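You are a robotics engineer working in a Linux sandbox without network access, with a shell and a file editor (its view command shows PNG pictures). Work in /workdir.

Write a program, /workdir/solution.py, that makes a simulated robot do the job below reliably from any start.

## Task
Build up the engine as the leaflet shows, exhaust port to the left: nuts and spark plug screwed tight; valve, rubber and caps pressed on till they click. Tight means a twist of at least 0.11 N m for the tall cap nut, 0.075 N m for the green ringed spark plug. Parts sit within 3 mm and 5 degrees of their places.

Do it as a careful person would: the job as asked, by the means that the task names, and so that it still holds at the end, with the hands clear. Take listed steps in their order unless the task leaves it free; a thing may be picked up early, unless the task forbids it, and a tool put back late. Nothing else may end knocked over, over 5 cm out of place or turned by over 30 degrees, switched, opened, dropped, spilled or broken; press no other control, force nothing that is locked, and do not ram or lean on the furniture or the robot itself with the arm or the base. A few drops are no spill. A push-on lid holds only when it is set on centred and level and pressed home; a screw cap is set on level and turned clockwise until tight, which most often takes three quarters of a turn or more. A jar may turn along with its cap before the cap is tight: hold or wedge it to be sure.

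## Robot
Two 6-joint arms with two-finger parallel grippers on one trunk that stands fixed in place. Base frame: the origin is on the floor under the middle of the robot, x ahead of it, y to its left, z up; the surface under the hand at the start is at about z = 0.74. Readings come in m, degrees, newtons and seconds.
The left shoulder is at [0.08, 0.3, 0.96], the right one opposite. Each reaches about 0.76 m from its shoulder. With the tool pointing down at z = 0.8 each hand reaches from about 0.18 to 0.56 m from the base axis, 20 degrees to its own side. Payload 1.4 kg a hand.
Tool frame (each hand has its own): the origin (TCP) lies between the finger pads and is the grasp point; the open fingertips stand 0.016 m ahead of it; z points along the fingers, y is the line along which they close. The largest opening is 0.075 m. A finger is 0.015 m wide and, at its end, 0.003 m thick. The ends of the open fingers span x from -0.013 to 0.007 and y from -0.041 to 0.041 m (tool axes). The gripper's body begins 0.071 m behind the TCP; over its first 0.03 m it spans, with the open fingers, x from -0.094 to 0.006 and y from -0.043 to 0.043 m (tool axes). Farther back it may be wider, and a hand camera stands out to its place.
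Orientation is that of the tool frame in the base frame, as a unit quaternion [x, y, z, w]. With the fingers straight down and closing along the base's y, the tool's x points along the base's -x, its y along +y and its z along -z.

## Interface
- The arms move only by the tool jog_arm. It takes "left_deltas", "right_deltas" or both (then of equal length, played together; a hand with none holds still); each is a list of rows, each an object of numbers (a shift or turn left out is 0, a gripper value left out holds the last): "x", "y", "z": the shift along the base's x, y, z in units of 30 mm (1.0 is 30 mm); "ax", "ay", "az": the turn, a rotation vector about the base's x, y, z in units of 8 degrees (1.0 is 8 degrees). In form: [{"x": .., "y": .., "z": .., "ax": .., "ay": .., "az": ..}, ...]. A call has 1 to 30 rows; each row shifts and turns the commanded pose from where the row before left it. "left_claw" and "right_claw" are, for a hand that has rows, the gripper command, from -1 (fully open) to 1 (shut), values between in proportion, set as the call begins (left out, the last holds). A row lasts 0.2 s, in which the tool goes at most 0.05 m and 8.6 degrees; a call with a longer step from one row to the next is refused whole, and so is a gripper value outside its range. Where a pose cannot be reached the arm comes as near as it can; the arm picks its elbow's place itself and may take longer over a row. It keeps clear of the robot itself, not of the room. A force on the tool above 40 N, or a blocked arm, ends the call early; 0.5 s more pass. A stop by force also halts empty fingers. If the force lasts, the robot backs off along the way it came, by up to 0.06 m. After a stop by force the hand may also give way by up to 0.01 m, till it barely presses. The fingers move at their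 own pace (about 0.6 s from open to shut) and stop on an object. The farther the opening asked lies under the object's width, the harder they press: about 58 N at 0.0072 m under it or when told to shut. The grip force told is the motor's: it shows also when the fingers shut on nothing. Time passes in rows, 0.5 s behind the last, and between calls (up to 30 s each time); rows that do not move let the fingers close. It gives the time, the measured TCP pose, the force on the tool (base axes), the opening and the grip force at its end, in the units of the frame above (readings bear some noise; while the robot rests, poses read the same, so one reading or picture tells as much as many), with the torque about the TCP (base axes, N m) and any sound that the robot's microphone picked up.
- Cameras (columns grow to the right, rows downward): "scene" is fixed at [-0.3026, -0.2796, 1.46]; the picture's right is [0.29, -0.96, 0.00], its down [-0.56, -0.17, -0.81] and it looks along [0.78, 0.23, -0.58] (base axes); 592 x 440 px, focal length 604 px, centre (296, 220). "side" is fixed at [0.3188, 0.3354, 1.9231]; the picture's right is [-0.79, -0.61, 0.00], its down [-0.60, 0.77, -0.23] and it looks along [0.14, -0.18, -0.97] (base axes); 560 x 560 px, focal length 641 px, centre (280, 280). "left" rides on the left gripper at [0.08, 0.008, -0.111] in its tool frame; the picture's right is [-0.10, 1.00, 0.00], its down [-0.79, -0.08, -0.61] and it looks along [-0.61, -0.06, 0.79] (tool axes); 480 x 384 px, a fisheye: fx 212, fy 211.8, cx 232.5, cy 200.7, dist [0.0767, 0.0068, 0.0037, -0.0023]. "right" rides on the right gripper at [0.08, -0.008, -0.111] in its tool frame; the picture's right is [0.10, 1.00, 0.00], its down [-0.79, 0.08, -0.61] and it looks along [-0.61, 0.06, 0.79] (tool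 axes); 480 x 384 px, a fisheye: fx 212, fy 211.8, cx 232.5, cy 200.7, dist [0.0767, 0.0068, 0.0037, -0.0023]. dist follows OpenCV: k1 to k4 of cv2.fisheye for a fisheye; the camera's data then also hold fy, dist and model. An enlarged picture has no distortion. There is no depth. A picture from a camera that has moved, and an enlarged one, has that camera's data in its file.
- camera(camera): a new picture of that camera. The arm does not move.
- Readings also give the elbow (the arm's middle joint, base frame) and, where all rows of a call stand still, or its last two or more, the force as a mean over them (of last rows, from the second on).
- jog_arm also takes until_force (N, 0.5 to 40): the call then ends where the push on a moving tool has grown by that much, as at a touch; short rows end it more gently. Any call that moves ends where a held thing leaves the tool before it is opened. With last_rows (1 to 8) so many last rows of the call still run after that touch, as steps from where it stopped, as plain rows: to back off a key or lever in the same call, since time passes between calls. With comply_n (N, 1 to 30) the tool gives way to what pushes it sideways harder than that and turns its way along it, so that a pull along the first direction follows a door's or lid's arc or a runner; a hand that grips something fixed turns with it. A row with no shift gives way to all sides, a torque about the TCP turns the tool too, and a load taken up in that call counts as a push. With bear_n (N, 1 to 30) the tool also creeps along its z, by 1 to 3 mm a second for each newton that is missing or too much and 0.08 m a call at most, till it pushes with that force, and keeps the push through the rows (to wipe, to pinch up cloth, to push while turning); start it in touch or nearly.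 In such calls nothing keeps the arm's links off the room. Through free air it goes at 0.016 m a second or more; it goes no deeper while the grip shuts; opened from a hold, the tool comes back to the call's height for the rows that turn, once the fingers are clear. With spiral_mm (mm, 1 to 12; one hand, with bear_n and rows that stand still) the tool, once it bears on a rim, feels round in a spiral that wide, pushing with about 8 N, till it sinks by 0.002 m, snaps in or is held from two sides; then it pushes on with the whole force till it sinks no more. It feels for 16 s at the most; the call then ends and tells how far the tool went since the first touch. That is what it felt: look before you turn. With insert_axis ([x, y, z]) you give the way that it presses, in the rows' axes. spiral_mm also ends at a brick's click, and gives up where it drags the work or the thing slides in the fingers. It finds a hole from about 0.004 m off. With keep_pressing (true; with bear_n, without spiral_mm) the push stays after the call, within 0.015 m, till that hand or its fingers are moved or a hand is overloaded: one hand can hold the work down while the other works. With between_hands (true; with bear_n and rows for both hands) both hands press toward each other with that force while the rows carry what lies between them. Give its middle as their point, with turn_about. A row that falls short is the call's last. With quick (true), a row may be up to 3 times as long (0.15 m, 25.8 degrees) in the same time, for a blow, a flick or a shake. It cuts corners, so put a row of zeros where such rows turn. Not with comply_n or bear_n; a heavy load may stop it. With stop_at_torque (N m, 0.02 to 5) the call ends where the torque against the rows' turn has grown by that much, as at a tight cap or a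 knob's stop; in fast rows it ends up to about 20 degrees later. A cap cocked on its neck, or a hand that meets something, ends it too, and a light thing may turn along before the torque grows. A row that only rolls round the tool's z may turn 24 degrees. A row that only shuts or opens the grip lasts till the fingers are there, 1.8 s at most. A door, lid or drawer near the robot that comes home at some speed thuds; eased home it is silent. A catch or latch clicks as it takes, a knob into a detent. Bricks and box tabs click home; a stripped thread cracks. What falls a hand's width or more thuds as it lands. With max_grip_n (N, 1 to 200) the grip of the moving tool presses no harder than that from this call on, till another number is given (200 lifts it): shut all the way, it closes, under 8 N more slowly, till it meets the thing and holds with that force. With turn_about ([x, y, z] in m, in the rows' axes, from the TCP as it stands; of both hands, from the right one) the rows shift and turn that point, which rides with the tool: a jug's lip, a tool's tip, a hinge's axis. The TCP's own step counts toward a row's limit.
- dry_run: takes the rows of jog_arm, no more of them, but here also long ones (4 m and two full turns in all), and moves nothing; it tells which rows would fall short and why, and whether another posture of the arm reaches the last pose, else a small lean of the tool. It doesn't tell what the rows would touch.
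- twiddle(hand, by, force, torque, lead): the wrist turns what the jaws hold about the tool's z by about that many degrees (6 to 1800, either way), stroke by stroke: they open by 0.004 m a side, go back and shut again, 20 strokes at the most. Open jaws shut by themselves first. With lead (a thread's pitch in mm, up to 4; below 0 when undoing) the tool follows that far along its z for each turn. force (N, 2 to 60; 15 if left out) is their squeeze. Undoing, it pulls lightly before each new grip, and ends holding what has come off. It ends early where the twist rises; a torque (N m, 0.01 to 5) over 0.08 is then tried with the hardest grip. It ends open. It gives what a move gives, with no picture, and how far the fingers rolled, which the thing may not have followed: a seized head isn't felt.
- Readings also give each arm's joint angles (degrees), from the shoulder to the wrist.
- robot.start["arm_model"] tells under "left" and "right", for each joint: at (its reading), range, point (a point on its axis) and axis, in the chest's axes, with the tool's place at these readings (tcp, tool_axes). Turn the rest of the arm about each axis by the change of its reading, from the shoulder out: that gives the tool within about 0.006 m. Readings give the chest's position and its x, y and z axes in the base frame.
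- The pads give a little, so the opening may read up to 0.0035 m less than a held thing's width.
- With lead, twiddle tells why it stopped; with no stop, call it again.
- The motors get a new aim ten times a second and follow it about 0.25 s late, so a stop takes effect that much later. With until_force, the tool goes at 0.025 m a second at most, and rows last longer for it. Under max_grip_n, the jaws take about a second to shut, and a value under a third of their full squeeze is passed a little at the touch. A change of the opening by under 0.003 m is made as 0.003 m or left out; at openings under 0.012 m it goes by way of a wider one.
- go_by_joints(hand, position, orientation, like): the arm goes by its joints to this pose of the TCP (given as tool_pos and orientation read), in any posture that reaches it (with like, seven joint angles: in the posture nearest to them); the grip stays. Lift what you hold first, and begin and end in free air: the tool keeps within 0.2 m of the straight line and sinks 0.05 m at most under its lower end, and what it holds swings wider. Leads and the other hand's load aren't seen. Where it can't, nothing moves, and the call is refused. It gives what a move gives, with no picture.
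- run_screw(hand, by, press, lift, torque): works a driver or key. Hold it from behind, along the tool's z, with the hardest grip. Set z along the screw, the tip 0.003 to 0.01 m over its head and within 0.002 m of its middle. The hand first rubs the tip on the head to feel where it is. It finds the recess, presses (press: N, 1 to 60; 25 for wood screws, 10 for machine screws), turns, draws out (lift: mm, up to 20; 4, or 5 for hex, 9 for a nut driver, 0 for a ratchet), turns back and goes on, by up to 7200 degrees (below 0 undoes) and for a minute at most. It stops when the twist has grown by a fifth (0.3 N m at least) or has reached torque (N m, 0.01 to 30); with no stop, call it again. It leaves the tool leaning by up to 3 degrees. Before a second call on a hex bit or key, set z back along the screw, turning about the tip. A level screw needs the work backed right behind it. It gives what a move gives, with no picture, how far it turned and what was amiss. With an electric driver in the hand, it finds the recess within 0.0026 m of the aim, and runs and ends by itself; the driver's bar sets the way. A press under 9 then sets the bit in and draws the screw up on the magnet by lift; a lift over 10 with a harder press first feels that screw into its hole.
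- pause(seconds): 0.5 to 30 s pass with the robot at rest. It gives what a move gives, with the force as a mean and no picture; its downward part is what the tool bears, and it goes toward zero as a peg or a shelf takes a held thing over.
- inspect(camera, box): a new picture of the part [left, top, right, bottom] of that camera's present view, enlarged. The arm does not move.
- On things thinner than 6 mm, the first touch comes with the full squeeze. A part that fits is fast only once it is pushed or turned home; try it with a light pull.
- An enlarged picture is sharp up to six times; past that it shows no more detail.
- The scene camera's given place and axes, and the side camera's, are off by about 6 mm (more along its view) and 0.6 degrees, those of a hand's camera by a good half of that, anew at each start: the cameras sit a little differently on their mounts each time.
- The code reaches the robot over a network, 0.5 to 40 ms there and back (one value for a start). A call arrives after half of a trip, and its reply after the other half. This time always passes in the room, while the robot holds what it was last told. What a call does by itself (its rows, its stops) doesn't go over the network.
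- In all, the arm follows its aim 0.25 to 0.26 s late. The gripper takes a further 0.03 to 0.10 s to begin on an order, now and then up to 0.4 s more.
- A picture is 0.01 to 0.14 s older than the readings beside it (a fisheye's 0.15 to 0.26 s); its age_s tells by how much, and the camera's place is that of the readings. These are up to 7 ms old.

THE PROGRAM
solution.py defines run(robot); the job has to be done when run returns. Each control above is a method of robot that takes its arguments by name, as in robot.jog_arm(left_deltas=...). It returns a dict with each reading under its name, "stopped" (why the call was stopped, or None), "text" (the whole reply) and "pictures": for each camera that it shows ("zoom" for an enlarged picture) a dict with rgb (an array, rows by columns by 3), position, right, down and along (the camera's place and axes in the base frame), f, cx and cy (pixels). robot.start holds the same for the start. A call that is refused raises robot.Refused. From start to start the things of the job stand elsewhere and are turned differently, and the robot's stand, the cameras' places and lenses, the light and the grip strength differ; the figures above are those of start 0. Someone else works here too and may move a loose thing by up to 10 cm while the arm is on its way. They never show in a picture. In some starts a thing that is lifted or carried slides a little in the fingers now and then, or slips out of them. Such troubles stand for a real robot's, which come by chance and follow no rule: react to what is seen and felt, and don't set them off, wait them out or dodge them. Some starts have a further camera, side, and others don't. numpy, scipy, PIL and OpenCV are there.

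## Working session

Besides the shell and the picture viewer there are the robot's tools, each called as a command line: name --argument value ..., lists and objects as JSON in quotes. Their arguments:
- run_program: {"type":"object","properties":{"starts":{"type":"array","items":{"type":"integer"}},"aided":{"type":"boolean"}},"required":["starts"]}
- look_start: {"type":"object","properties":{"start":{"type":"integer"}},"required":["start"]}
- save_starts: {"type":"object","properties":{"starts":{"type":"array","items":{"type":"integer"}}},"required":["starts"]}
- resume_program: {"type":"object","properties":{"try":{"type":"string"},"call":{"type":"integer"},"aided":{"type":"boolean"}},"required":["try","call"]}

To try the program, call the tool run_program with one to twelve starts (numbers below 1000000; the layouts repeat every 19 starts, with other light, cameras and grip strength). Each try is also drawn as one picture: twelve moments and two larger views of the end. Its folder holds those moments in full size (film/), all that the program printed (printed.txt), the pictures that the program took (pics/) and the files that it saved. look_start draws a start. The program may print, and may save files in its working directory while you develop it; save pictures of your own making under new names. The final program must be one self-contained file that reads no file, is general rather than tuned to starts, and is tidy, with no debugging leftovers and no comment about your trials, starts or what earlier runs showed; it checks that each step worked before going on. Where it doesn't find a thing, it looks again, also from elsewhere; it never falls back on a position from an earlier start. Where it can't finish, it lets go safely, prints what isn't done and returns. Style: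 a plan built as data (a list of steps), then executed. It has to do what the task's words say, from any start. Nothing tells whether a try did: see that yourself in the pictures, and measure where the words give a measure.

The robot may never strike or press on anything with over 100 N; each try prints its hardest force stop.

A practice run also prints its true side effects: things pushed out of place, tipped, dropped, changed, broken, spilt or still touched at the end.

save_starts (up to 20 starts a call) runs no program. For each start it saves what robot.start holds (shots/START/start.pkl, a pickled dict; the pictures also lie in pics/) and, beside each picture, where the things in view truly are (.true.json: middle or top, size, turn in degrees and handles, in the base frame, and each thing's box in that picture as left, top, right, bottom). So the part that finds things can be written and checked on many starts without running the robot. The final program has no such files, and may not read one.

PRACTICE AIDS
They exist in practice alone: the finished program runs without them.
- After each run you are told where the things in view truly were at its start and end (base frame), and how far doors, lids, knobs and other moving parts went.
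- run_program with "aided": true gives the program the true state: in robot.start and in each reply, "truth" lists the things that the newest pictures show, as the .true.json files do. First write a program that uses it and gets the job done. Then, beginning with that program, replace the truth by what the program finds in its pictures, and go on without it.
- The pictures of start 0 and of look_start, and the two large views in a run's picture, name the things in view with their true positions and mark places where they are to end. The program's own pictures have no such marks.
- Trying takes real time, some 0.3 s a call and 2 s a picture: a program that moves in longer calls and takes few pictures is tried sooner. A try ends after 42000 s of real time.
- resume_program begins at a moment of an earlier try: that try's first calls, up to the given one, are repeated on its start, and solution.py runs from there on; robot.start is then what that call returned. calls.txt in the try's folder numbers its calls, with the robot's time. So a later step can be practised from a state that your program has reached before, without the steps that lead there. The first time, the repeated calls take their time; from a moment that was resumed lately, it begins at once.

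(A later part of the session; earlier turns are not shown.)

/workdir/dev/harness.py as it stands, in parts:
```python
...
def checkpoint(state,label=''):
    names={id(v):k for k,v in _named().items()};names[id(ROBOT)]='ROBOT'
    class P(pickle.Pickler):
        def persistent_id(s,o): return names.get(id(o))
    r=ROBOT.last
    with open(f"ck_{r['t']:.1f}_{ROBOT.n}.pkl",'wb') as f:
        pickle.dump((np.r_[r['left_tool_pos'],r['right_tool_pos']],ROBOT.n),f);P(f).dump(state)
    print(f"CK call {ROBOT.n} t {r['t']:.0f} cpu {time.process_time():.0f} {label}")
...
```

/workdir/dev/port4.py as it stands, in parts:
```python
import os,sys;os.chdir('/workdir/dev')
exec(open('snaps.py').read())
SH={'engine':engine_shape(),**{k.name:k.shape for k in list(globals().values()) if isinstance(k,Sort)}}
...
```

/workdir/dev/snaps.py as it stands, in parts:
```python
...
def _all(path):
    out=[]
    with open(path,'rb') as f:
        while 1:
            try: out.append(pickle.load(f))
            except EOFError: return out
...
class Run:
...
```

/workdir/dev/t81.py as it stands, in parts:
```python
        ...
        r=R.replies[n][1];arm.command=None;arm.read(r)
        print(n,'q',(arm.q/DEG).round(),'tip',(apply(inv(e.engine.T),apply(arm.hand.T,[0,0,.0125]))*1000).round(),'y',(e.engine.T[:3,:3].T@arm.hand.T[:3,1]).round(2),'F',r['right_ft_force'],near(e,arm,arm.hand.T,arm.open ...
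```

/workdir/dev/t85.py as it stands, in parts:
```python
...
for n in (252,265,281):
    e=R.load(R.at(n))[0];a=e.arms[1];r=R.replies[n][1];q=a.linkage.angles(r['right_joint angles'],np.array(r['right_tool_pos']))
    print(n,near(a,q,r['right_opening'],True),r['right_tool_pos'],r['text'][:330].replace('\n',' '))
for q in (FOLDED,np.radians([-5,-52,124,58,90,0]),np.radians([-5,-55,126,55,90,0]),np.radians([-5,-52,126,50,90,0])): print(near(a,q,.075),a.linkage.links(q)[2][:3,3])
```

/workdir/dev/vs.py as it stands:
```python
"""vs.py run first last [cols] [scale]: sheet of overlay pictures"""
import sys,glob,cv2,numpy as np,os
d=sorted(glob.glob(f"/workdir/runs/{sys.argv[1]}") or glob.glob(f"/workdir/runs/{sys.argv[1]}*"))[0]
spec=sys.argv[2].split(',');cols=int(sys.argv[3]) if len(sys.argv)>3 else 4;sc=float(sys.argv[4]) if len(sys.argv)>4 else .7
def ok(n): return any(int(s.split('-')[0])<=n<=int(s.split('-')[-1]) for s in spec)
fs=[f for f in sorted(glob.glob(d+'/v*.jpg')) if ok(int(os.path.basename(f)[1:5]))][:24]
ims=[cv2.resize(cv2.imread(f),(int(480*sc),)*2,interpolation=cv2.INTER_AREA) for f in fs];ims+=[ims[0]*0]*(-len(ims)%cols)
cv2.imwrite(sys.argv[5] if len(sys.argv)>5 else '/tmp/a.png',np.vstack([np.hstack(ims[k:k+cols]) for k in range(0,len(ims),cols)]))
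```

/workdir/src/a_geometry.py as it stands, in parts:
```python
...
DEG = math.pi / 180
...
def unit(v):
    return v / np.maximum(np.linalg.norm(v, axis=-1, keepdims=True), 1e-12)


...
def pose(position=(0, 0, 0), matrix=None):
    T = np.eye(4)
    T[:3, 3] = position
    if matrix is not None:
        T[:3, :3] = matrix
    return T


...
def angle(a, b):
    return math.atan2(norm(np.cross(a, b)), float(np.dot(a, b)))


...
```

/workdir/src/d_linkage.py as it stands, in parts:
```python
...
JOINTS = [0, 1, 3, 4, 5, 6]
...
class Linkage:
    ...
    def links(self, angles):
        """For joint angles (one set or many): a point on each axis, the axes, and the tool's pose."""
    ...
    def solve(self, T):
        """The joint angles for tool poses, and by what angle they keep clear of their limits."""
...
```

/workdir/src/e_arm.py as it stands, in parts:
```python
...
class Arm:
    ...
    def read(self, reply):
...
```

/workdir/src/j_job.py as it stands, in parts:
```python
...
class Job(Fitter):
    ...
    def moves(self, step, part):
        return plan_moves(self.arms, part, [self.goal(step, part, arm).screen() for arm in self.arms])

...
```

```bash
cd /workdir/dev; cat > /tmp/t.py <<'EOF'
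exec(open('snaps.py').read())
R=Run('076_start92')
np.set_printoptions(precision=1,suppress=True,linewidth=200)
for n in list(range(2126,2160)):
    r=R.replies[n]
    print(n, np.array(r['right_tool_pos'])*1000, np.array(r['right_joint angles']), np.array(r['right_ft_force']), r['right_opening'], r['stopped'], '|', r['text'][:90].replace('\n',' '))
EOF
python3 /tmp/t.py; sed -n 2136,2150p ../runs/076_start92/calls.txt | cut -c1-260
```

```text
2136 3278.0 s jog_arm
2137 3282.6 s jog_arm
2138 3284.1 s jog_arm
2139 3285.6 s jog_arm
2140 3285.6 s inspect
2141 3286.5 s go_by_joints
2142 3291.5 s jog_arm
2143 3295.9 s jog_arm
2144 3295.9 s inspect
2145 3296.2 s inspect
2146 3300.9 s jog_arm
2147 3302.3 s jog_arm
2148 3303.0 s go_by_joints
2149 3308.8 s jog_arm
2150 3308.8 s inspectTraceback (most recent call last):
  File "/tmp/t.py", line 6, in <module>
    print(n, np.array(r['right_tool_pos'])*1000, np.array(r['right_joint angles']), np.array(r['right_ft_force']), r['right_opening'], r['stopped'], '|', r['text'][:90].replace('\n',' '))
                      ~^^^^^^^^^^^^^^^^^^
TypeError: tuple indices must be integers or slices, not str
```

```bash
cd /workdir/dev; cat snaps.py; cat harness.py | head -150; cat main.py
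```

```text
"""offline access to snapshots: for s in Snaps(run).of('line_up'): e,a,k=s.load(); e.line_up(*a,**k)"""
import glob,pickle,io,zlib,sys,os
for _f in sorted(glob.glob('/workdir/src/[a-z]*_*.py')): exec(compile(open(_f).read(),_f,'exec'))
OFFLINE=True
exec(open('/workdir/dev/harness.py').read())
sys.path.insert(0,"/workdir/dev")
SHOWN=[]
def show(view,bodies,name='',covers=()):
    im=(255*(view.rgb[...,::-1]/255.)**(1/1.3)).astype(np.uint8).copy()
    for k,b in enumerate(bodies):
        n,p,a=visible(view,b,covers,300,border=0)
        for u,v in view.project(apply(b.world(),p)): cv2.circle(im,(int(round(u*4)),int(round(v*4))),3,[(0,255,0),(255,255,0),(255,0,255),(0,255,255)][k%4],-1,cv2.LINE_AA,2)
    cv2.putText(im,f'{ROBOT.n} {name}',(4,14),0,.5,(0,255,255),1);SHOWN.append(im)
def sheet(cols=4,scale=.8,ims=None):
    ims=[cv2.resize(i,(int(480*scale),)*2,interpolation=cv2.INTER_AREA) for i in (SHOWN if ims is None else ims)];ims+=[ims[0]*0]*(-len(ims)%cols)
    cv2.imwrite('/tmp/a.png',np.vstack([np.hstack(ims[k:k+cols]) for k in range(0,len(ims),cols)]))
def record(*a): pass
def checkpoint(*a): pass
def _all(path):
    out=[]
    with open(path,'rb') as f:
        while 1:
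            try: out.append(pickle.load(f))
            except EOFError: return out
class Played:
    class Refused(Exception): pass
    def __init__(s,run,n): s.run,s.n=run,n
    def __getattr__(s,k):
        def call(**a):
            s.n+=1;kind,r=s.run.replies[s.n]
            if kind!=k: raise StopIteration(f'{s.n}: {kind} was called, not {k}')
            r=dict(r)
            if k=='inspect': r['pictures']={'zoom':{**r['pictures']['zoom'],'rgb':s.run.picture(s.n)}}
            return r
        return call
class Run:
    def __init__(s,name):
        s.dir=sorted(glob.glob(f'/workdir/runs/{name}' if '_' in str(name) else f'/workdir/runs/{name}_*'))[0];s.name=os.path.basename(s.dir)
        s.replies={n:(k,r) for n,k,r in _all(s.dir+'/replies.pkl')};s.snaps=_all(s.dir+'/snaps.pkl');s.shapes=[]
        for d in _all(s.dir+'/shapes.pkl'): o=Shape.__new__(Shape);o.__dict__.update(d);s.shapes.append(o)
    def picture(s,n):
        if not hasattr(s,'files'):
            f=sorted(glob.glob(s.dir+'/pics/*_zoom.png'),key=lambda f:int(os.path.basename(f).split('_')[0]));ns=[k for k in sorted(s.replies) if s.replies[k][0]=='inspect']
            s.files=dict(zip(ns[::-1],f[::-1]))
        return cv2.imread(s.files[n])[...,::-1].copy()
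    def of(s,*tags): return [x for x in s.snaps if x[0] in tags]
    def at(s,n,tag=None): return [x for x in s.snaps if x[1]<n and tag in (None,x[0])][-1]
    def load(s,x):
        global ROBOT
        ROBOT=Played(s,x[1]);names=_named();names['ROBOT']=ROBOT
        class U(pickle.Unpickler):
            def persistent_load(u,k): return (np.zeros(k[1],np.uint8) if k[0]=='blank' else s.shapes[k[1]]) if isinstance(k,tuple) else names[k]
        e,(a,k)=U(io.BytesIO(zlib.decompress(x[3]))).load()
        if 'upgrade' in globals(): upgrade(e)
        return e,a,k
    def redo(s,x):
        e,a,k=s.load(x);return e,a,getattr(e,x[0])(*a,**k)
def upgrade(e):
    for a in getattr(e,'arms',[]):
        if not hasattr(a,'home'): a.home=np.r_[math.copysign(45*DEG,a.linkage.foot[1]),FOLDED[1:]]
_named0=_named
def _named():
    g=_named0();g.setdefault('PORT',None);return g
import pickle,time,traceback,glob,os,sys
np.set_printoptions(precision=2,suppress=True,linewidth=170)
QUIET=set()
def trace(tag,*a):
    if tag.strip() not in QUIET: print(ROBOT.n,tag,*[f'{x:.2f}' if isinstance(x,float) else x for x in a])
def troubled(e,t):
    if not isinstance(t,Trouble): traceback.print_exc(file=sys.stdout)
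    checkpoint(e,'trouble' if isinstance(t,Trouble) else 'crash')
def G6(a,b): return gap(a,b)*np.repeat([1000,1/DEG],3)
def said(r): return ' / '.join(l[:90] for l in r['text'].split('\n') if not l.startswith(('left','right','chest')))
def describe(e,moves): return [(m.arm.side,'hold %d lean %.0f'%(m.hold,angle(m.grasp[:3,2],-Z)/DEG*np.sign(-m.grasp[2,0])),'skew %.0f'%(norm(rotvec(m.skew[:3,:3]))/DEG),round(m.opening*1000),apply(inv(e.engine.T),m.goal[:3,3]).round(2).tolist(),round(m.goal[2,2],1).item()) for m in moves]
def record(tag,arm,path):
    with open('moves.pkl','ab') as f: pickle.dump((tag,arm.side,path[-4:],arm.q,arm.aim,arm.linkage.weight(arm.q),arm.load.name if arm.load else None,np.r_[arm.reply[arm.side+'_ft_force'],arm.reply[arm.side+'_ft_torque']]),f)
class Counted:
    def __init__(s,robot): s.robot=robot;s.start=robot.start;s.Refused=robot.Refused;s.n=0;s.last=robot.start;s.log=[]
    def __getattr__(s,k):
        f=getattr(s.robot,k)
        def call(**a):
            s.n+=1;r=f(**a)
            if 't' in r: s.last=r
            with open('replies.pkl','ab') as o: pickle.dump((s.n,k,{**r,'pictures':{c:{**P,'rgb':None} for c,P in r.get('pictures',{}).items()}}),o)
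            with open('replies.txt','a') as o: o.write(f"{s.n} {k} {({x:(len(y) if x.endswith('deltas') else y) for x,y in a.items()})} stopped={r.get('stopped')} | "+' / '.join(l for l in r['text'].split('\n') if not l.startswith(('left_','right_','chest')))+'\n')
            return r
        return call
def _named():
    g={k:v for k,v in globals().items() if isinstance(v,(type,Shape)) or callable(v) and getattr(v,'__module__',None)==__name__ or type(v).__name__ in('Kind','Sort')}
    for k,v in list(g.items()):
        if type(v).__name__ in('Kind','Sort'): g[k+'.shape']=v.shape
    g.update({f'F{k}':v for k,v in FINGERS.items()})
    return g
def checkpoint(state,label=''):
    names={id(v):k for k,v in _named().items()};names[id(ROBOT)]='ROBOT'
    class P(pickle.Pickler):
        def persistent_id(s,o): return names.get(id(o))
    r=ROBOT.last
    with open(f"ck_{r['t']:.1f}_{ROBOT.n}.pkl",'wb') as f:
        pickle.dump((np.r_[r['left_tool_pos'],r['right_tool_pos']],ROBOT.n),f);P(f).dump(state)
    print(f"CK call {ROBOT.n} t {r['t']:.0f} cpu {time.process_time():.0f} {label}")
def load_ck(path,robot=None):
    names=_named();names['ROBOT']=robot
    class U(pickle.Unpickler):
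        def persistent_load(s,k): return names[k]
    with open(path,'rb') as f:
        n=pickle.load(f)[1];return U(f).load(),n
def restore():
    r=ROBOT.start
    if r['t']==0: return None
    if 'SNAP' in globals(): return from_snap(*SNAP)[0]
    here=np.r_[r['left_tool_pos'],r['right_tool_pos']]
    files=[f for f in sorted(glob.glob("/workdir/runs/*/ck_*.pkl"),reverse=True) if abs(float(f.split('ck_')[1].split('_')[0])-r['t'])<3+r['t']*.01]
    best=min(files,key=lambda f:round(norm(pickle.load(open(f,'rb'))[0]-here)*1000+.2*abs(float(f.split('ck_')[1].split('_')[0])-r['t']),1))
    state,ROBOT.n=load_ck(best,ROBOT);print('resumed',best,r['t'],(pickle.load(open(best,'rb'))[0]-here)*1000)
    if 'upgrade' in globals(): upgrade(state)
    for a in state.arms: a.read(r)
    return state
def pack(view,**kw):
    a=view.arm
    return dict(rgb=cv2.imencode('.png',view.rgb)[1],f=view.f,cx=view.centre[0]+.5,cy=view.centre[1]+.5,hand=view.frame.parent.T.copy(),mount=view.frame.T.copy(),
        side=a.side,opening=a.opening,q=a.q.copy(),oq=a.other.q.copy(),ohand=a.other.hand.T.copy(),oopening=a.other.opening,**kw)
def show(view,bodies,name='',covers=()):
    im=(255*(view.rgb[...,::-1]/255.)**(1/1.3)).astype(np.uint8).copy()
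    for k,b in enumerate(bodies):
        n,p,a=visible(view,b,covers,250,border=0)
        for u,v in view.project(apply(b.world(),p)): cv2.circle(im,(int(round(u*4)),int(round(v*4))),3,[(0,255,0),(255,255,0),(255,0,255),(0,255,255)][k%4],-1,cv2.LINE_AA,2)
    cv2.putText(im,f'{ROBOT.n} {name}',(4,14),0,.5,(0,255,255),1);cv2.imwrite(f'v{ROBOT.n:04d}_{len(glob.glob(f"v{ROBOT.n:04d}*"))}.jpg',im)
def run(robot):
    global ROBOT
    ROBOT=Counted(robot);out=sys.stdout;sys.stdout=open('log.txt','w',buffering=1)
    global STATE
    STATE=restore()
    try: script(ROBOT,STATE)
    except Exception:
        traceback.print_exc(file=sys.stdout)
        if STATE is not None: checkpoint(STATE,'crash')
    sys.stdout.close();sys.stdout=out;print(''.join(open('log.txt').readlines()[-2:])[-200:])
SHAPES={}
def snap(tag,e,args):
    names={id(v):k for k,v in _named().items()};names[id(ROBOT)]='ROBOT'
    class P(pickle.Pickler):
        def persistent_id(s,o):
            if id(o) in names: return names[id(o)]
            if isinstance(o,np.ndarray) and o.dtype==np.uint8 and o.size>50000: return ('blank',o.shape)
            if isinstance(o,Shape):
                if id(o) not in SHAPES:
                    SHAPES[id(o)]=(len(SHAPES),o)
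                    with open('shapes.pkl','ab') as f: pickle.dump(o.__dict__,f)
                return ('shape',SHAPES[id(o)][0])
    import io,zlib
    b=io.BytesIO();P(b).dump((e,args))
    with open('snaps.pkl','ab') as f: pickle.dump((tag,ROBOT.n,getattr(e,'done',0),zlib.compress(b.getvalue(),3)),f)
def _wrap(cls,name):
    f=getattr(cls,name)
    def g(self,*a,**k):
        if 'ROBOT' in globals() and not globals().get('OFFLINE'): snap(name,self,(a,k))
        return f(self,*a,**k)
    setattr(cls,name,g)
for _n in ('line_up','orient','examine','examine_load','locate','gauge','get_level','look_at','moves','search','stroke','put_down','triangulate'): _wrap(Job,_n)
def from_snap(run,n):
    """state of the last snapshot taken at call n of a run"""
    import io,zlib
    def every(path):
        with open(f'/workdir/runs/{run}/{path}','rb') as f:
            while 1:
                try: yield pickle.load(f)
                except EOFError: return
    shapes=[]
    for d in every('shapes.pkl'): o=Shape.__new__(Shape);o.__dict__.update(d);shapes.append(o)
    x=[x for x in every('snaps.pkl') if x[1]==n][0];names=_named();names['ROBOT']=ROBOT
    class U(pickle.Unpickler):
        def persistent_load(u,k): return (np.zeros(k[1],np.uint8) if k[0]=='blank' else shapes[k[1]]) if isinstance(k,tuple) else names[k]
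    e,(a,k)=U(io.BytesIO(zlib.decompress(x[3]))).load();ROBOT.n=n
    if 'upgrade' in globals(): upgrade(e)
    for arm in e.arms: arm.read(ROBOT.start)
    return e,a
def upgrade(e):
    pass
def script(robot,e):
    global STATE
    QUIET.update(['cand','found','mount'])
    if e is None:
        e=STATE=Job(robot);assert e.prepare()
        print('found',[(b.name,(apply(inv(e.engine.T),b.centre())*1000).round().tolist(),round(angle(b.T[:3,2],Z)/DEG),round(float(b.merit),2)) for b in e.room.bodies[1:]])
    failed=[];crashes=0;e.done=max(e.done,FIRST)
    while e.done<min(len(PLAN),LAST):
        try: e.work(PLAN[:LAST])
        except Exception:
            traceback.print_exc(file=sys.stdout);crashes+=1;checkpoint(e,'crash')
            if crashes<3: continue
        if e.done<min(len(PLAN),LAST):
            kind=PLAN[e.done].kind;failed.append((e.done,kind.name));print('FAILED',failed)
            if kind in (BARREL,HEAD,PLUG) or len(failed)>2: break
            e.done+=1+(kind is VALVE)
    e.persist('standing clear',e.stand_clear,4)
    print('END',e.done,failed)
FIRST=0;LAST=99
ATTEMPTS=6
```

```bash
cd /workdir/dev; cat > /tmp/t.py <<'EOF'
exec(open('snaps.py').read())
R=Run('076_start92')
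np.set_printoptions(precision=2,suppress=True,linewidth=200)
for n in list(range(2100,2160)):
    k,r=R.replies[n]
    if k=='inspect': continue
    print(n, k[:3],(np.array(r['right_tool_pos'])*1000).round(), np.array(r['right_joint angles']).round(), np.array(r['right_ft_force']).round(), r['right_opening'], r['stopped'])
EOF
python3 /tmp/t.py; sed -n 2138,2150p ../runs/076_start92/replies.txt | cut -c1-260; python3 vs.py 076_start92 2060-2160 4 0.7
```

```text
2100 jog [471.   4. 971.] [ 32.  44.   0.  47.  70.  62. -69.] [-5. -1. -5.] 0.026 None
2101 jog [456.  10. 976.] [ 40.  28.   0.  75.  42. 103.  22.] [-8. -8.  0.] 0.0122 None
2102 jog [456.  14. 973.] [ 43.  36.   0.  62.  57. 116.  54.] [-8. -8. -1.] 0.0122 None
2103 jog [481.   9. 991.] [ 32.  46.   0.  40.  73.  62. -70.] [-14.  -6.  -8.] 0.0262 None
2104 go_ [485.  11. 996.] [ 32.  46.   0.  39.  73.  62. -70.] [-12.  -6.  -6.] 0.026 None
2105 jog [484.   7. 984.] [ 32.  47.   0.  40.  74.  62. -70.] [-14.  -6.  -7.] 0.026 None
2106 jog [490.  12. 994.] [ 32.  47.   0.  38.  73.  62. -70.] [-11.  -5.  -5.] 0.026 None
2107 jog [487.  11. 990.] [ 32.  47.   0.  38.  73.  62. -69.] [-6. -3. -4.] 0.026 None
2108 jog [473.   4. 972.] [ 32.  45.   0.  46.  72.  62. -70.] [12.  6.  4.] 0.026 None
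2109 jog [456.  10. 974.] [ 40.  29.   0.  75.  42. 103.  22.] [-8. -8.  0.] 0.0122 None
2110 jog [455.  15. 971.] [ 43.  36.   0.  62.  58. 116.  54.] [-7. -8. -0.] 0.0122 None
2111 jog [480.   6. 989.] [ 32.  46.   0.  40.  74.  62. -70.] [-13.  -6.  -7.] 0.026 None
2112 go_ [484.   8. 995.] [ 32.  46.   0.  39.  73.  62. -70.] [-13.  -6.  -6.] 0.026 None
2113 jog [480.   6. 983.] [ 32.  47.   0.  40.  74.  62. -69.] [-9. -4. -5.] 0.026 None
2114 jog [490.  12. 997.] [ 32.  47.   0.  37.  73.  62. -69.] [-8. -2. -3.] 0.026 None
2115 jog [489.  11. 993.] [ 32.  47.   0.  38.  73.  62. -69.] [-14.  -6.  -8.] 0.026 None
2116 jog [477.   6. 980.] [ 32.  44.   0.  46.  71.  62. -70.] [12.  6.  6.] 0.026 None
2117 jog [485.  11. 993.] [ 32.  46.   0.  39.  73.  62. -70.] [-14.  -6.  -6.] 0.026 None
2118 jog [488.  14. 995.] [ 32.  47.   0.  37.  73.  62. -70.] [-1.  0. -0.] 0.026 None
2119 jog [486.  13. 992.] [ 32.  47.   0.  38.  73.  62. -70.] [-13.  -6.  -7.] 0.026 None
2120 jog [ 491.   16. 1003.] [ 32.  47.   0.  36.  73.  62. -70.] [-8. -3. -4.] 0.026 None
2121 jog [478.   7. 980.] [ 32.  44.   0.  46.  70.  62. -70.] [10.  6.  6.] 0.026 None
2122 jog [482.  10. 991.] [ 32.  46.   0.  39.  74.  62. -70.] [-10.  -5.  -6.] 0.026 None
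2123 jog [484.  10. 991.] [ 32.  46.   0.  39.  73.  62. -69.] [-11.  -6.  -5.] 0.026 None
2124 jog [489.  13. 994.] [ 32.  47.   0.  38.  73.  62. -69.] [-12.  -6.  -7.] 0.026 None
2125 jog [486.  13. 988.] [ 32.  48.   0.  38.  74.  62. -69.] [3. 2. 1.] 0.026 None
2126 jog [473.   5. 973.] [ 32.  44.   0.  47.  71.  62. -70.] [4. 3. 1.] 0.026 None
2127 jog [456.  10. 974.] [ 40.  28.   0.  75.  42. 103.  22.] [-8. -8. -1.] 0.012 None
2128 jog [456.  15. 972.] [ 43.  37.   0.  61.  58. 116.  54.] [-8. -9. -1.] 0.012 None
2129 jog [478.   7. 988.] [ 32.  46.   0.  41.  74.  62. -70.] [-12.  -6.  -6.] 0.026 None
2132 go_ [482.   8. 993.] [ 32.  46.   0.  40.  74.  62. -70.] [-14.  -5.  -6.] 0.026 None
2133 jog [488.  13. 996.] [ 32.  47.   0.  38.  73.  62. -70.] [-8. -4. -3.] 0.026 None
2134 jog [ 495.   17. 1006.] [ 32.  48.   0.  35.  73.  62. -70.] [1. 2. 2.] 0.026 None
2135 jog [ 497.   18. 1007.] [ 32.  47.   0.  36.  72.  62. -70.] [-13.  -6.  -8.] 0.026 None
2136 jog [477.   8. 983.] [ 32.  45.   0.  44.  71.  61. -70.] [10.  6.  4.] 0.026 None
2137 jog [463.   9. 981.] [ 40.  28.   0.  74.  41. 104.  22.] [-7. -8.  0.] 0.0 None
2138 jog [463.   9. 981.] [ 40.  28.   0.  74.  41. 104.  23.] [-6. -7.  1.] 0.008 None
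2139 jog [ 464.    6. 1007.] [ 40.  28.   0.  68.  46. 104.  23.] [-7. -7. -5.] 0.008 None
2141 go_ [ 464.    6. 1007.] [ 40.  28.   0.  68.  47. 104.  23.] [-7. -6. -5.] 0.008 None
2142 jog [ 190. -423. 1069.] [-46. -55.   0. 126.  56.  87.  -1.] [ 0. -1.  3.] 0.008 None
2143 jog [ 188. -425. 1068.] [-46. -56.   0. 126.  56.  88.  -1.] [-2. -3.  3.] 0.008 None
2146 jog [ 188. -424. 1067.] [-46. -56.   0. 126.  57.  88.  -1.] [-1. -3.  3.] 0.008 None
2147 jog [ 188. -425. 1068.] [-45. -56.   0. 126.  56.  89.  -1.] [ 1. -1.  4.] 0.026 None
2148 go_ [ 188. -425. 1067.] [-45. -56.   0. 126.  56.  89.  -1.] [ 0. -2.  3.] 0.026 None
2149 jog [ 512.   28. 1020.] [ 31.  49.   0.  32.  70.  61. -71.] [-14.  -8. -10.] 0.026 None
2151 jog [ 186. -427. 1069.] [-46. -56.   0. 126.  56.  90.  -0.] [-3. -3.  4.] 0.026 None
2152 jog [ 186. -428. 1070.] [-45. -56.   0. 126.  56.  91.   0.] [-2.  0.  4.] 0.026 None
2155 jog [ 186. -428. 1069.] [-45. -56.   0. 126.  56.  91.   0.] [-0. -1.  3.] 0.026 None
2156 jog [ 186. -428. 1069.] [-45. -56.   0. 126.  56.  91.   0.] [-1. -2.  2.] 0.026 None
2157 go_ [ 186. -429. 1069.] [-45. -56.   0. 126.  56.  91.   0.] [ 1. -1.  3.] 0.026 None
2158 jog [ 493.   16. 1010.] [ 31.  46.   0.  36.  72.  61. -71.] [-13.  -6.  -9.] 0.026 None
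2138 jog_arm {'right_deltas': 4, 'right_claw': 0.7866666666666666, 'max_grip_n': 200} stopped=None | t: 3284.1 / right joints allow a turn about the tool's z of: [90.0, -140.0]
2139 jog_arm {'right_deltas': 5} stopped=None | t: 3285.6 / right joints allow a turn about the tool's z of: [90.0, -140.0]
2140 inspect {'camera': 'left', 'box': [12.142850161715984, 0.0, 190.93682901822825, 159.1760395568903]} stopped=None | 1.16 times; it has an f, cx and cy of its own
2141 go_by_joints {'hand': 'right', 'position': [0.4640562058973898, 0.0061442102213431354, 1.0014794718801028], 'orientation': [-0.10594763776094873, 0.9406869552446179, 0.05652710226126504, 0.31731346803347277], 'like': [39.9, 28.4, 0.0, 68.4, 46.5, 104.3, 2
2142 jog_arm {'right_deltas': 22} stopped=None | t: 3291.5 / right joints allow a turn about the tool's z of: [150.0, -150.0]
2143 jog_arm {'left_deltas': 19} stopped=None | t: 3295.9 / left joints allow a turn about the tool's z of: [180.0, -60.0]
2144 inspect {'camera': 'left', 'box': [147.47592987263928, 0.0, 371.84544818950144, 201.54122865519383]} stopped=None | 1.46 times; it has an f, cx and cy of its own
2145 inspect {'camera': 'left', 'box': [201.4207875991331, 67.46915546123418, 278.2445268935853, 138.602431533172]} stopped=None | 5.53 times; it has an f, cx and cy of its own
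2146 jog_arm {'left_deltas': 16} stopped=None | t: 3300.9 / left joints allow a turn about the tool's z of: [150.0, -150.0]
2147 jog_arm {'right_deltas': 1, 'right_claw': 0.30666666666666664, 'max_grip_n': 200} stopped=None | t: 3302.3 / right joints allow a turn about the tool's z of: [150.0, -150.0]
2148 go_by_joints {'hand': 'right', 'position': [0.18343083202352936, -0.4223747523640444, 1.0598662177659692], 'orientation': [0.3393420318781135, 0.8351875136755287, -0.16272173305238305, 0.40103670654162216], 'like': [-45.3, -55.6, 0.0, 126.1, 56.5, 88.7, -
2149 jog_arm {'right_deltas': 26} stopped=None | t: 3308.8 / right joints allow a turn about the tool's z of: [10.0, -40.0]
2150 inspect {'camera': 'left', 'box': [12.142850161715984, 0.0, 190.93682901822825, 159.1760395568903]} stopped=None | 1.16 times; it has an f, cx and cy of its own
```

View /tmp/a.png

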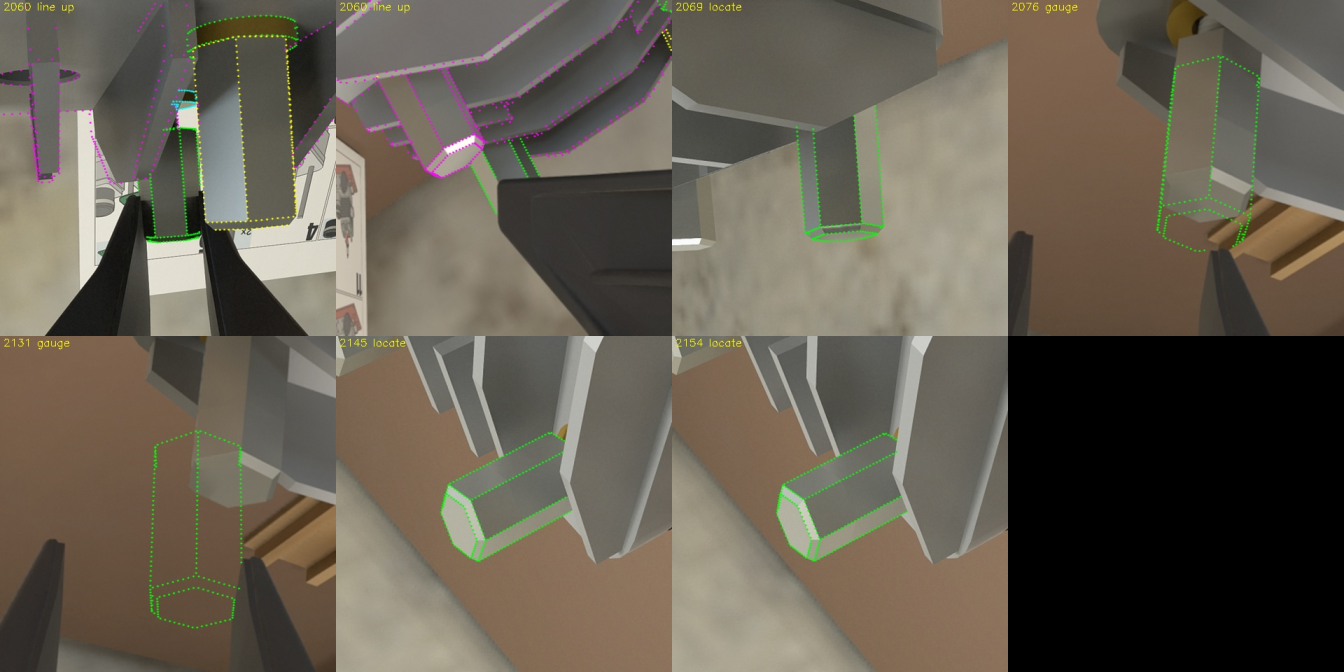

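```bash
cd /workdir/dev; cat ../src/d_linkage.py; cat > /tmp/t.py <<'EOF'
exec(open('snaps.py').read())
rows=[]
for d in sorted(glob.glob('/workdir/runs/07[56]_start*')):
    if not os.path.exists(d+'/moves.pkl'): continue
    for tag,side,path,q,aim,w,load,ft in _all(d+'/moves.pkl'):
        if load is None and len(path)>1: rows.append(np.r_[path[-1],q,aim,path[-1]-path[-2]]/DEG)
rows=np.array(rows);print(rows.shape)
np.set_printoptions(precision=2,suppress=True,linewidth=200)
for a,b in [(0,25),(25,30),(30,35),(35,40),(40,45),(45,50),(50,60),(60,80),(80,100),(100,130)]:
    for sgn in (1,-1):
        m=(rows[:,2]>=a)&(rows[:,2]<b)&(rows[:,20]*sgn>0.05)
        if m.sum()>2:
            e=rows[m,6:12]-rows[m,:6]
            print(a,b,sgn,m.sum(),'med',np.median(e,0)[1:4],'p10',np.percentile(e,10,0)[1:4],'p90',np.percentile(e,90,0)[1:4])
EOF
python3 /tmp/t.py
```

```text
# ---------------------------------------------------------------- an arm's joints

JOINTS = [0, 1, 3, 4, 5, 6]
DOWN = np.diag([-1.0, 1.0, -1.0])
MASSES = np.array([0, 1.47, 0.98, 0.47, 0.4, 0.9])
OFFSET, SAG, PLAY, BASE, MOUNT = (slice(k, k + 6) for k in range(0, 30, 6))
USUAL_ERRORS = np.r_[np.zeros(6), np.array([0, 0.04, 0.1, 0.25, 0.4, 0]) * DEG,
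                     np.array([-0.16, -0.06, -0.05, -0.1, -0.15, -0.1]) * DEG, np.zeros(12)]
ERROR_SPREAD = np.r_[np.array([0.5, 0.6, 0.6, 2.5, 1.8, 2.5, 0.01, 0.05, 0.1, 0.25, 0.3, 0.1]) * DEG,
                     np.full(6, 0.1 * DEG), 8 * MM, 4 * MM, 2 * MM, 0.7 * DEG, 1.2 * DEG, 0.01 * DEG,
                     np.full(3, 0.4 * MM), np.full(3, 0.15 * DEG)]


def turns(axis, angles):
    """The matrices that turn about one of the three axes."""
    R = np.zeros(np.shape(angles) + (3, 3))
    i, j = (axis + 1) % 3, (axis + 2) % 3
    R[..., axis, axis] = 1
    R[..., i, i] = R[..., j, j] = np.cos(angles)
    R[..., j, i] = np.sin(angles)
    R[..., i, j] = -R[..., j, i]
    return R


class Linkage:
    """The geometry of one arm, and the errors of its joint readings as learnt from pictures."""

    def __init__(self, start, side):
        model = start["arm_model"][side]
        rest = np.radians(model["at"])[JOINTS]
        points, axes = np.array(model["point"])[JOINTS], unit(np.array(model["axis"])[JOINTS])
        wrist = points[4] + axes[4] * np.dot(points[5] - points[4], axes[4])
        steps = np.diff(np.vstack([points[:4], wrist]), axis=0)
        self.bars = (steps[:, 2] + 1j * (steps @ np.cross(axes[1], Z))) * np.exp(-1j * np.r_[0, np.cumsum(rest[1:4])])
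        self.foot = points[0] + start["chest position"]
        self.tip = np.array(model["tool_axes"]) @ (model["tcp"] - wrist)
        self.limits = np.radians(model["range"])[JOINTS]
        self.limits[0] = -100 * DEG, 100 * DEG
        self.errors, self.spread = USUAL_ERRORS.copy(), np.diag(ERROR_SPREAD ** 2)
        own = self.solve(pose(np.add(model["tcp"], start["chest position"]), np.array(model["tool_axes"]).T))[0]
        self.signs = np.sign(np.sum(self.links(own)[1] * axes, 1))
        self.zeros = np.round((own - self.signs * rest) / math.pi) * math.pi

    def angles(self, told, position):
        """The joint angles from their rounded readings, refined by the tool's position."""
        q = self.zeros + self.signs * np.radians(told)[JOINTS]
        points, axes, T = self.links(q)
        J = np.cross(axes, T[:3, 3] - points).T
        return q + J.T @ np.linalg.solve(J @ J.T + 0.1 ** 2 * np.eye(3), position - T[:3, 3])

    def links(self, angles):
        """For joint angles (one set or many): a point on each axis, the axes, and the tool's pose."""
        pitch = np.cumsum(angles[..., 1:4], -1)
        flat = self.bars[0] + np.cumsum(self.bars[1:] * np.exp(1j * pitch), -1)
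        flat = np.concatenate([0 * flat[..., :1], 0 * flat[..., :1] + self.bars[0], flat, flat[..., -1:]], -1)
        plane = turns(2, angles[..., 0])
        points = self.foot + flat.imag[..., None] * plane[..., None, :, 0] + flat.real[..., None] * Z
        fork = plane @ turns(1, pitch[..., 2] - math.pi)
        T = np.zeros(angles.shape[:-1] + (4, 4))
        T[..., :3, :3] = fork @ turns(0, math.pi / 2 - angles[..., 4]) @ DOWN @ turns(2, angles[..., 5])
        T[..., :3, 3], T[..., 3, 3] = points[..., 5, :] + T[..., :3, :3] @ self.tip, 1
        across = plane[..., 1]
        return points, np.stack([plane[..., 2], across, across, across, -fork[..., 0], T[..., :3, 2]], -2), T

    def solve(self, T):
        """The joint angles for tool poses, and by what angle they keep clear of their limits."""
        wrist = T[..., :3, 3] - T[..., :3, :3] @ self.tip - self.foot
        swivel = np.arctan2(wrist[..., 1], wrist[..., 0])
        R = turns(2, -swivel) @ T[..., :3, :3]
        pitch = np.arctan2(-R[..., 0, 2], -R[..., 2, 2]) + math.pi
        rest = wrist[..., 2] + 1j * np.hypot(wrist[..., 0], wrist[..., 1]) - self.bars[0]
        rest = rest - self.bars[3] * np.exp(1j * pitch)
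        upper, fore = np.abs(self.bars[1:3])
        cosine = (np.abs(rest) ** 2 - upper ** 2 - fore ** 2) / (2 * upper * fore)
        bend = np.arccos(np.clip(cosine, -1, 1))
        elbow = bend - np.angle(self.bars[2] / self.bars[1])
        shoulder = np.angle(rest / (self.bars[1] + self.bars[2] * np.exp(1j * elbow)))
        angles = np.stack([swivel, shoulder, elbow, wrap(pitch - shoulder - elbow),
                           np.arccos(np.clip(R[..., 1, 2], -1, 1)), np.arctan2(R[..., 1, 0], R[..., 1, 1])], -1)
        room = np.minimum(angles - self.limits[:, 0], self.limits[:, 1] - angles).min(-1)
        spare = upper + fore - np.abs(rest)
        return angles, np.minimum(room, (spare - 4.5 * MM) * DEG / (1.3 * MM))

    def weight(self, angles):
        """The torque of the arm's weight about each joint."""
        points, axes, T = self.links(angles)
        ends = np.concatenate([points[..., 1:, :], (T @ [-0.04, 0, -0.04, 1])[..., None, :3]], -2)
        outer = np.cumsum(MASSES[::-1])[::-1, None]
        moments = np.cumsum((MASSES[:, None] * (points + ends) / 2)[..., ::-1, :], -2)[..., ::-1, :] - outer * points
        return 9.8 * (axes[..., 1] * moments[..., 0] - axes[..., 0] * moments[..., 1])

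    def base(self):
        return shifted(about(self.foot, rot(self.errors[BASE][3:])), self.errors[BASE][:3])

    def slip(self, q, slack=0.0):
        """True joint angles less their readings; slack (-1 to 1) is where each motor stands within its play."""
        return self.errors[OFFSET] + self.errors[SAG] * self.weight(q) + self.errors[PLAY] * slack

    def true(self, q, slack=0.0):
        """The links where they truly are at the given readings."""
        points, axes, T = self.links(q + self.slip(q, slack))
        base = self.base()
        return apply(base, points), axes @ base[:3, :3].T, base @ T

    def readings(self, T):
        """The readings at which the tool truly has these poses, and the room left to the limits."""
        angles, room = self.solve(inv(self.base()) @ T)
        q = angles - self.slip(angles - self.errors[OFFSET])
        return q, np.minimum(room, np.minimum(q - self.limits[:, 0], self.limits[:, 1] - q).min(-1))

    def jacobian(self, q, point=None):
        points, axes, T = self.true(q)
        return np.c_[np.cross(axes, (T[:3, 3] if point is None else point) - points), axes].T

    def influence(self, q, slack):
        """The tool's true pose, and how each error nudges it."""
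        T = self.true(q, slack)[2]
        back = np.kron(np.eye(2), T[:3, :3].T)
        J = back @ self.jacobian(q)
        base = np.eye(6)
        base[:3, 3:] = np.cross(np.eye(3), T[:3, 3] - self.foot).T
        return T, np.hstack([J, J * self.weight(q), J * slack, back @ base, np.eye(6)])


def calibrate(sightings, engine, engine_free):
    """Fit the arms' errors, and the engine's place, to hand poses that were seen relative to the engine."""
    linkages = list(dict.fromkeys(s[0] for s in sightings))
    size = len(ERROR_SPREAD)
    sigma = np.r_[np.array([0.05, 0.05, 0.2]) * (1 if engine_free else 1e-7), np.tile(ERROR_SPREAD, len(linkages))]
    roughness = np.diag(np.r_[np.full(3, 0.5 * MM), np.full(3, 0.1 * DEG)] ** 2)
    for round_number in range(4):
        total = np.diag(sigma ** -2.0)
        push = total @ np.concatenate([np.zeros(3)] + [USUAL_ERRORS - k.errors for k in linkages])
        for linkage, q, slack, seen, spread in sightings:
            T, influence = linkage.influence(q, slack)
            J = np.zeros((6, len(sigma)))
            first = 3 + size * linkages.index(linkage)
            J[:, first:first + size] = influence
            J[:3, :3] = -T[:3, :3].T @ np.c_[X, Y, np.cross(Z, T[:3, 3] - engine.T[:3, 3])]
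            J[3:, 2] = -T[2, :3]
            error = between(nudge(T, linkage.errors[MOUNT]), engine.T @ seen)
            weight = np.linalg.inv(spread + roughness)
            if round_number:
                weight /= 1 + error @ weight @ error / 30
            total += J.T @ weight @ J
            push += J.T @ weight @ error
        spread = np.linalg.inv(total * np.outer(sigma, sigma)) * np.outer(sigma, sigma)
        step = spread @ push
        engine.T = pose(engine.T[:3, 3] + [step[0], step[1], 0], rot(Z * step[2]) @ engine.T[:3, :3])
        for k, linkage in enumerate(linkages):
            own = slice(3 + size * k, 3 + size * (k + 1))
            linkage.errors, linkage.spread = linkage.errors + step[own], spread[own, own]


(15991, 24)
25 30 -1 5 med [ 0.54 -0.98  0.63] p10 [-1.13 -2.75 -0.5 ] p90 [1.2  0.28 1.09]
30 35 -1 37 med [-0.12  0.08 -0.25] p10 [-0.56 -2.28 -6.8 ] p90 [0.75 1.33 1.02]
35 40 1 19 med [ 0.03  0.4  -0.06] p10 [-0.43 -0.39 -0.91] p90 [0.36 1.46 0.48]
35 40 -1 150 med [-0.04 -0.37 -0.29] p10 [-0.62 -1.83 -1.1 ] p90 [0.74 1.24 0.39]
40 45 1 83 med [ 0.03  0.23 -0.01] p10 [-0.39 -0.52 -0.68] p90 [0.46 1.02 0.54]
40 45 -1 208 med [-0.13  0.23 -0.27] p10 [-0.56 -0.79 -0.83] p90 [0.42 1.13 0.4 ]
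45 50 1 226 med [ 0.06 -0.01  0.09] p10 [-0.44 -0.7  -0.51] p90 [0.44 0.82 0.6 ]
45 50 -1 758 med [-0.11  0.12 -0.22] p10 [-0.53 -0.61 -0.78] p90 [0.32 0.95 0.31]
50 60 1 1257 med [0.04 0.02 0.1 ] p10 [-0.27 -0.59 -0.38] p90 [0.38 0.6  0.56]
50 60 -1 2260 med [-0.05  0.2  -0.23] p10 [-0.4  -0.43 -0.76] p90 [0.34 0.82 0.3 ]
60 80 1 1405 med [0.05 0.03 0.06] p10 [-0.24 -0.46 -0.38] p90 [0.34 0.55 0.47]
60 80 -1 3256 med [ 0.07  0.13 -0.17] p10 [-0.28 -0.33 -0.68] p90 [0.42 0.61 0.31]
80 100 1 722 med [-0.01  0.01  0.07] p10 [-0.26 -0.38 -0.29] p90 [0.24 0.36 0.43]
80 100 -1 1939 med [ 0.08  0.12 -0.15] p10 [-0.24 -0.29 -0.82] p90 [0.41 0.48 0.33]
100 130 1 1562 med [-0.2  -0.07  0.04] p10 [-0.65 -0.39 -0.4 ] p90 [0.12 0.28 0.46]
100 130 -1 952 med [-0.03 -0.03 -0.03] p10 [-0.44 -0.39 -0.48] p90 [0.29 0.36 0.43]
```

```bash
cd /workdir/dev; cat > /tmp/t.py <<'EOF'
exec(open('snaps.py').read())
np.set_printoptions(precision=2,suppress=True,linewidth=200)
R=Run('076_start92')
M=_all(R.dir+'/moves.pkl')
e,a,k=R.load(R.snaps[-1]);L=e.arms[1].linkage if e.arms[1].side=='right' else e.arms[0].linkage
print(np.abs(L.bars),np.angle(L.bars)/DEG,L.limits/DEG)
for tag,side,path,q,aim,w,load,ft in M[-45:]:
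    if side=='right' and q[2]<45*DEG: print(path[-1]/DEG,'q-goal',(q-path[-1])/DEG,'aim-goal',(aim-path[-1])/DEG,'room',L.solve(L.links(aim)[2])[1]/DEG,ft[:3])
for name in ('076_start92','076_start98','076_start80'):
  R=Run(name);e,a,k=R.load(R.snaps[-1])
  for arm in e.arms:
    L=arm.linkage;rows=[]
    for n,(k,r) in R.replies.items():
        if k!='jog_arm': continue
        q=L.zeros+L.signs*np.radians(r[arm.side+'_joint angles'])[JOINTS]
        p,ax,T=L.links(q);T2=pose(r[arm.side+'_tool_pos'],Rotation.from_quat(r[arm.side+'_orientation']).as_matrix())
        q2=L.solve(T2)[0]
        rows.append(np.r_[q[2]/DEG,(T2[:3,3]-T[:3,3])@unit(p[3]-p[1])*1000,(q2-q)/DEG])
    rows=np.array(rows)
    for a,b in [(0,35),(35,45),(45,60),(60,90),(90,130)]:
        m=(rows[:,0]>=a)&(rows[:,0]<b)
        if m.sum()>2: print(name,arm.side,a,b,m.sum(),np.median(rows[m,1:],0),rows[m,1:].std(0))
EOF
python3 /tmp/t.py
```

```text
[0.05 0.26 0.25 0.07] [ 26.06  -0.   -13.76   0.03] [[-100.  100.]
 [ -88.  118.]
 [   2.  175.]
 [ -88.   88.]
 [   2.  178.]
 [-118.  118.]]
076_start92 left 35 45 4 [-0.16 -0.01 -0.09  0.09 -0.05  0.02  0.03] [0.26 0.04 0.07 0.1  0.05 0.03 0.05]
076_start92 left 45 60 112 [-0.1   0.01 -0.06  0.06 -0.02 -0.01 -0.02] [0.23 0.03 0.07 0.12 0.11 0.06 0.07]
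076_start92 left 60 90 203 [-0.04  0.01 -0.04  0.03  0.01  0.    0.01] [0.27 0.04 0.07 0.1  0.09 0.05 0.06]
076_start92 left 90 130 976 [ 0.04  0.11  0.   -0.02  0.02  0.1   0.06] [0.27 0.15 0.06 0.06 0.06 0.17 0.1 ]
076_start92 right 35 45 40 [-0.04  0.02 -0.04  0.07 -0.02 -0.    0.02] [0.24 0.04 0.13 0.23 0.16 0.07 0.05]
076_start92 right 45 60 91 [-0.02  0.01 -0.02  0.01  0.02 -0.01  0.01] [0.3  0.04 0.08 0.15 0.12 0.06 0.06]
076_start92 right 60 90 451 [ 0.02  0.02 -0.01 -0.02  0.02  0.01  0.02] [0.28 0.04 0.07 0.11 0.1  0.06 0.06]
076_start92 right 90 130 663 [ 0.11  0.03 -0.01 -0.03  0.04  0.03  0.03] [0.25 0.11 0.06 0.07 0.07 0.12 0.09]
076_start98 left 0 35 21 [-0.06 -0.02  0.02  0.02 -0.02 -0.   -0.  ] [0.22 0.03 0.13 0.29 0.2  0.07 0.06]
076_start98 left 35 45 18 [ 0.02  0.   -0.04  0.05 -0.06  0.    0.03] [0.2  0.03 0.08 0.19 0.16 0.04 0.04]
076_start98 left 45 60 19 [-0.07 -0.01  0.   -0.03  0.01 -0.   -0.01] [0.24 0.03 0.08 0.18 0.15 0.06 0.06]
076_start98 left 60 90 82 [ 0.01  0.02 -0.01  0.01 -0.    0.01  0.  ] [0.27 0.04 0.06 0.1  0.1  0.06 0.06]
076_start98 left 90 130 220 [-0.02 -0.   -0.   -0.01  0.02  0.02  0.  ] [0.25 0.11 0.05 0.07 0.1  0.12 0.09]
076_start98 right 0 35 5 [ 0.04  0.01 -0.17  0.25 -0.11 -0.02  0.01] [0.15 0.02 0.15 0.31 0.2  0.07 0.05]
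076_start98 right 35 45 3 [-0.31 -0.01 -0.09  0.15 -0.   -0.07 -0.05] [0.04 0.03 0.06 0.16 0.13 0.04 0.04]
076_start98 right 45 60 5 [-0.09  0.03 -0.03 -0.01  0.04  0.    0.08] [0.22 0.02 0.04 0.06 0.06 0.05 0.09]
076_start98 right 60 90 47 [-0.06 -0.   -0.01  0.03 -0.01 -0.03  0.  ] [0.3  0.04 0.06 0.1  0.09 0.06 0.05]
076_start98 right 90 130 264 [-0.11 -0.   -0.    0.02 -0.    0.01  0.01] [0.26 0.11 0.05 0.06 0.07 0.13 0.08]
076_start80 left 35 45 24 [ 0.05 -0.01 -0.01  0.05 -0.    0.   -0.01] [0.24 0.03 0.09 0.19 0.15 0.07 0.06]
076_start80 left 45 60 58 [-0.1  -0.01 -0.05  0.07 -0.06 -0.02 -0.01] [0.24 0.04 0.1  0.19 0.18 0.07 0.09]
076_start80 left 60 90 121 [-0.02  0.01  0.    0.02 -0.02 -0.01 -0.01] [0.27 0.04 0.05 0.09 0.12 0.06 0.08]
076_start80 left 90 130 927 [-0.   -0.02  0.   -0.   -0.    0.   -0.01] [0.27 0.15 0.06 0.05 0.06 0.15 0.1 ]
076_start80 right 35 45 12 [-0.01  0.   -0.    0.   -0.02 -0.02 -0.01] [0.2  0.03 0.1  0.2  0.17 0.07 0.07]
076_start80 right 45 60 345 [ 0.02 -0.01 -0.   -0.01  0.   -0.   -0.01] [0.24 0.04 0.09 0.16 0.13 0.06 0.07]
076_start80 right 60 90 349 [ 0.05 -0.01 -0.   -0.01  0.02 -0.01 -0.01] [0.26 0.04 0.07 0.12 0.11 0.06 0.07]
076_start80 right 90 130 445 [ 0.05 -0.01 -0.   -0.01  0.02 -0.01 -0.01] [0.25 0.1  0.05 0.06 0.08 0.12 0.09]
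```

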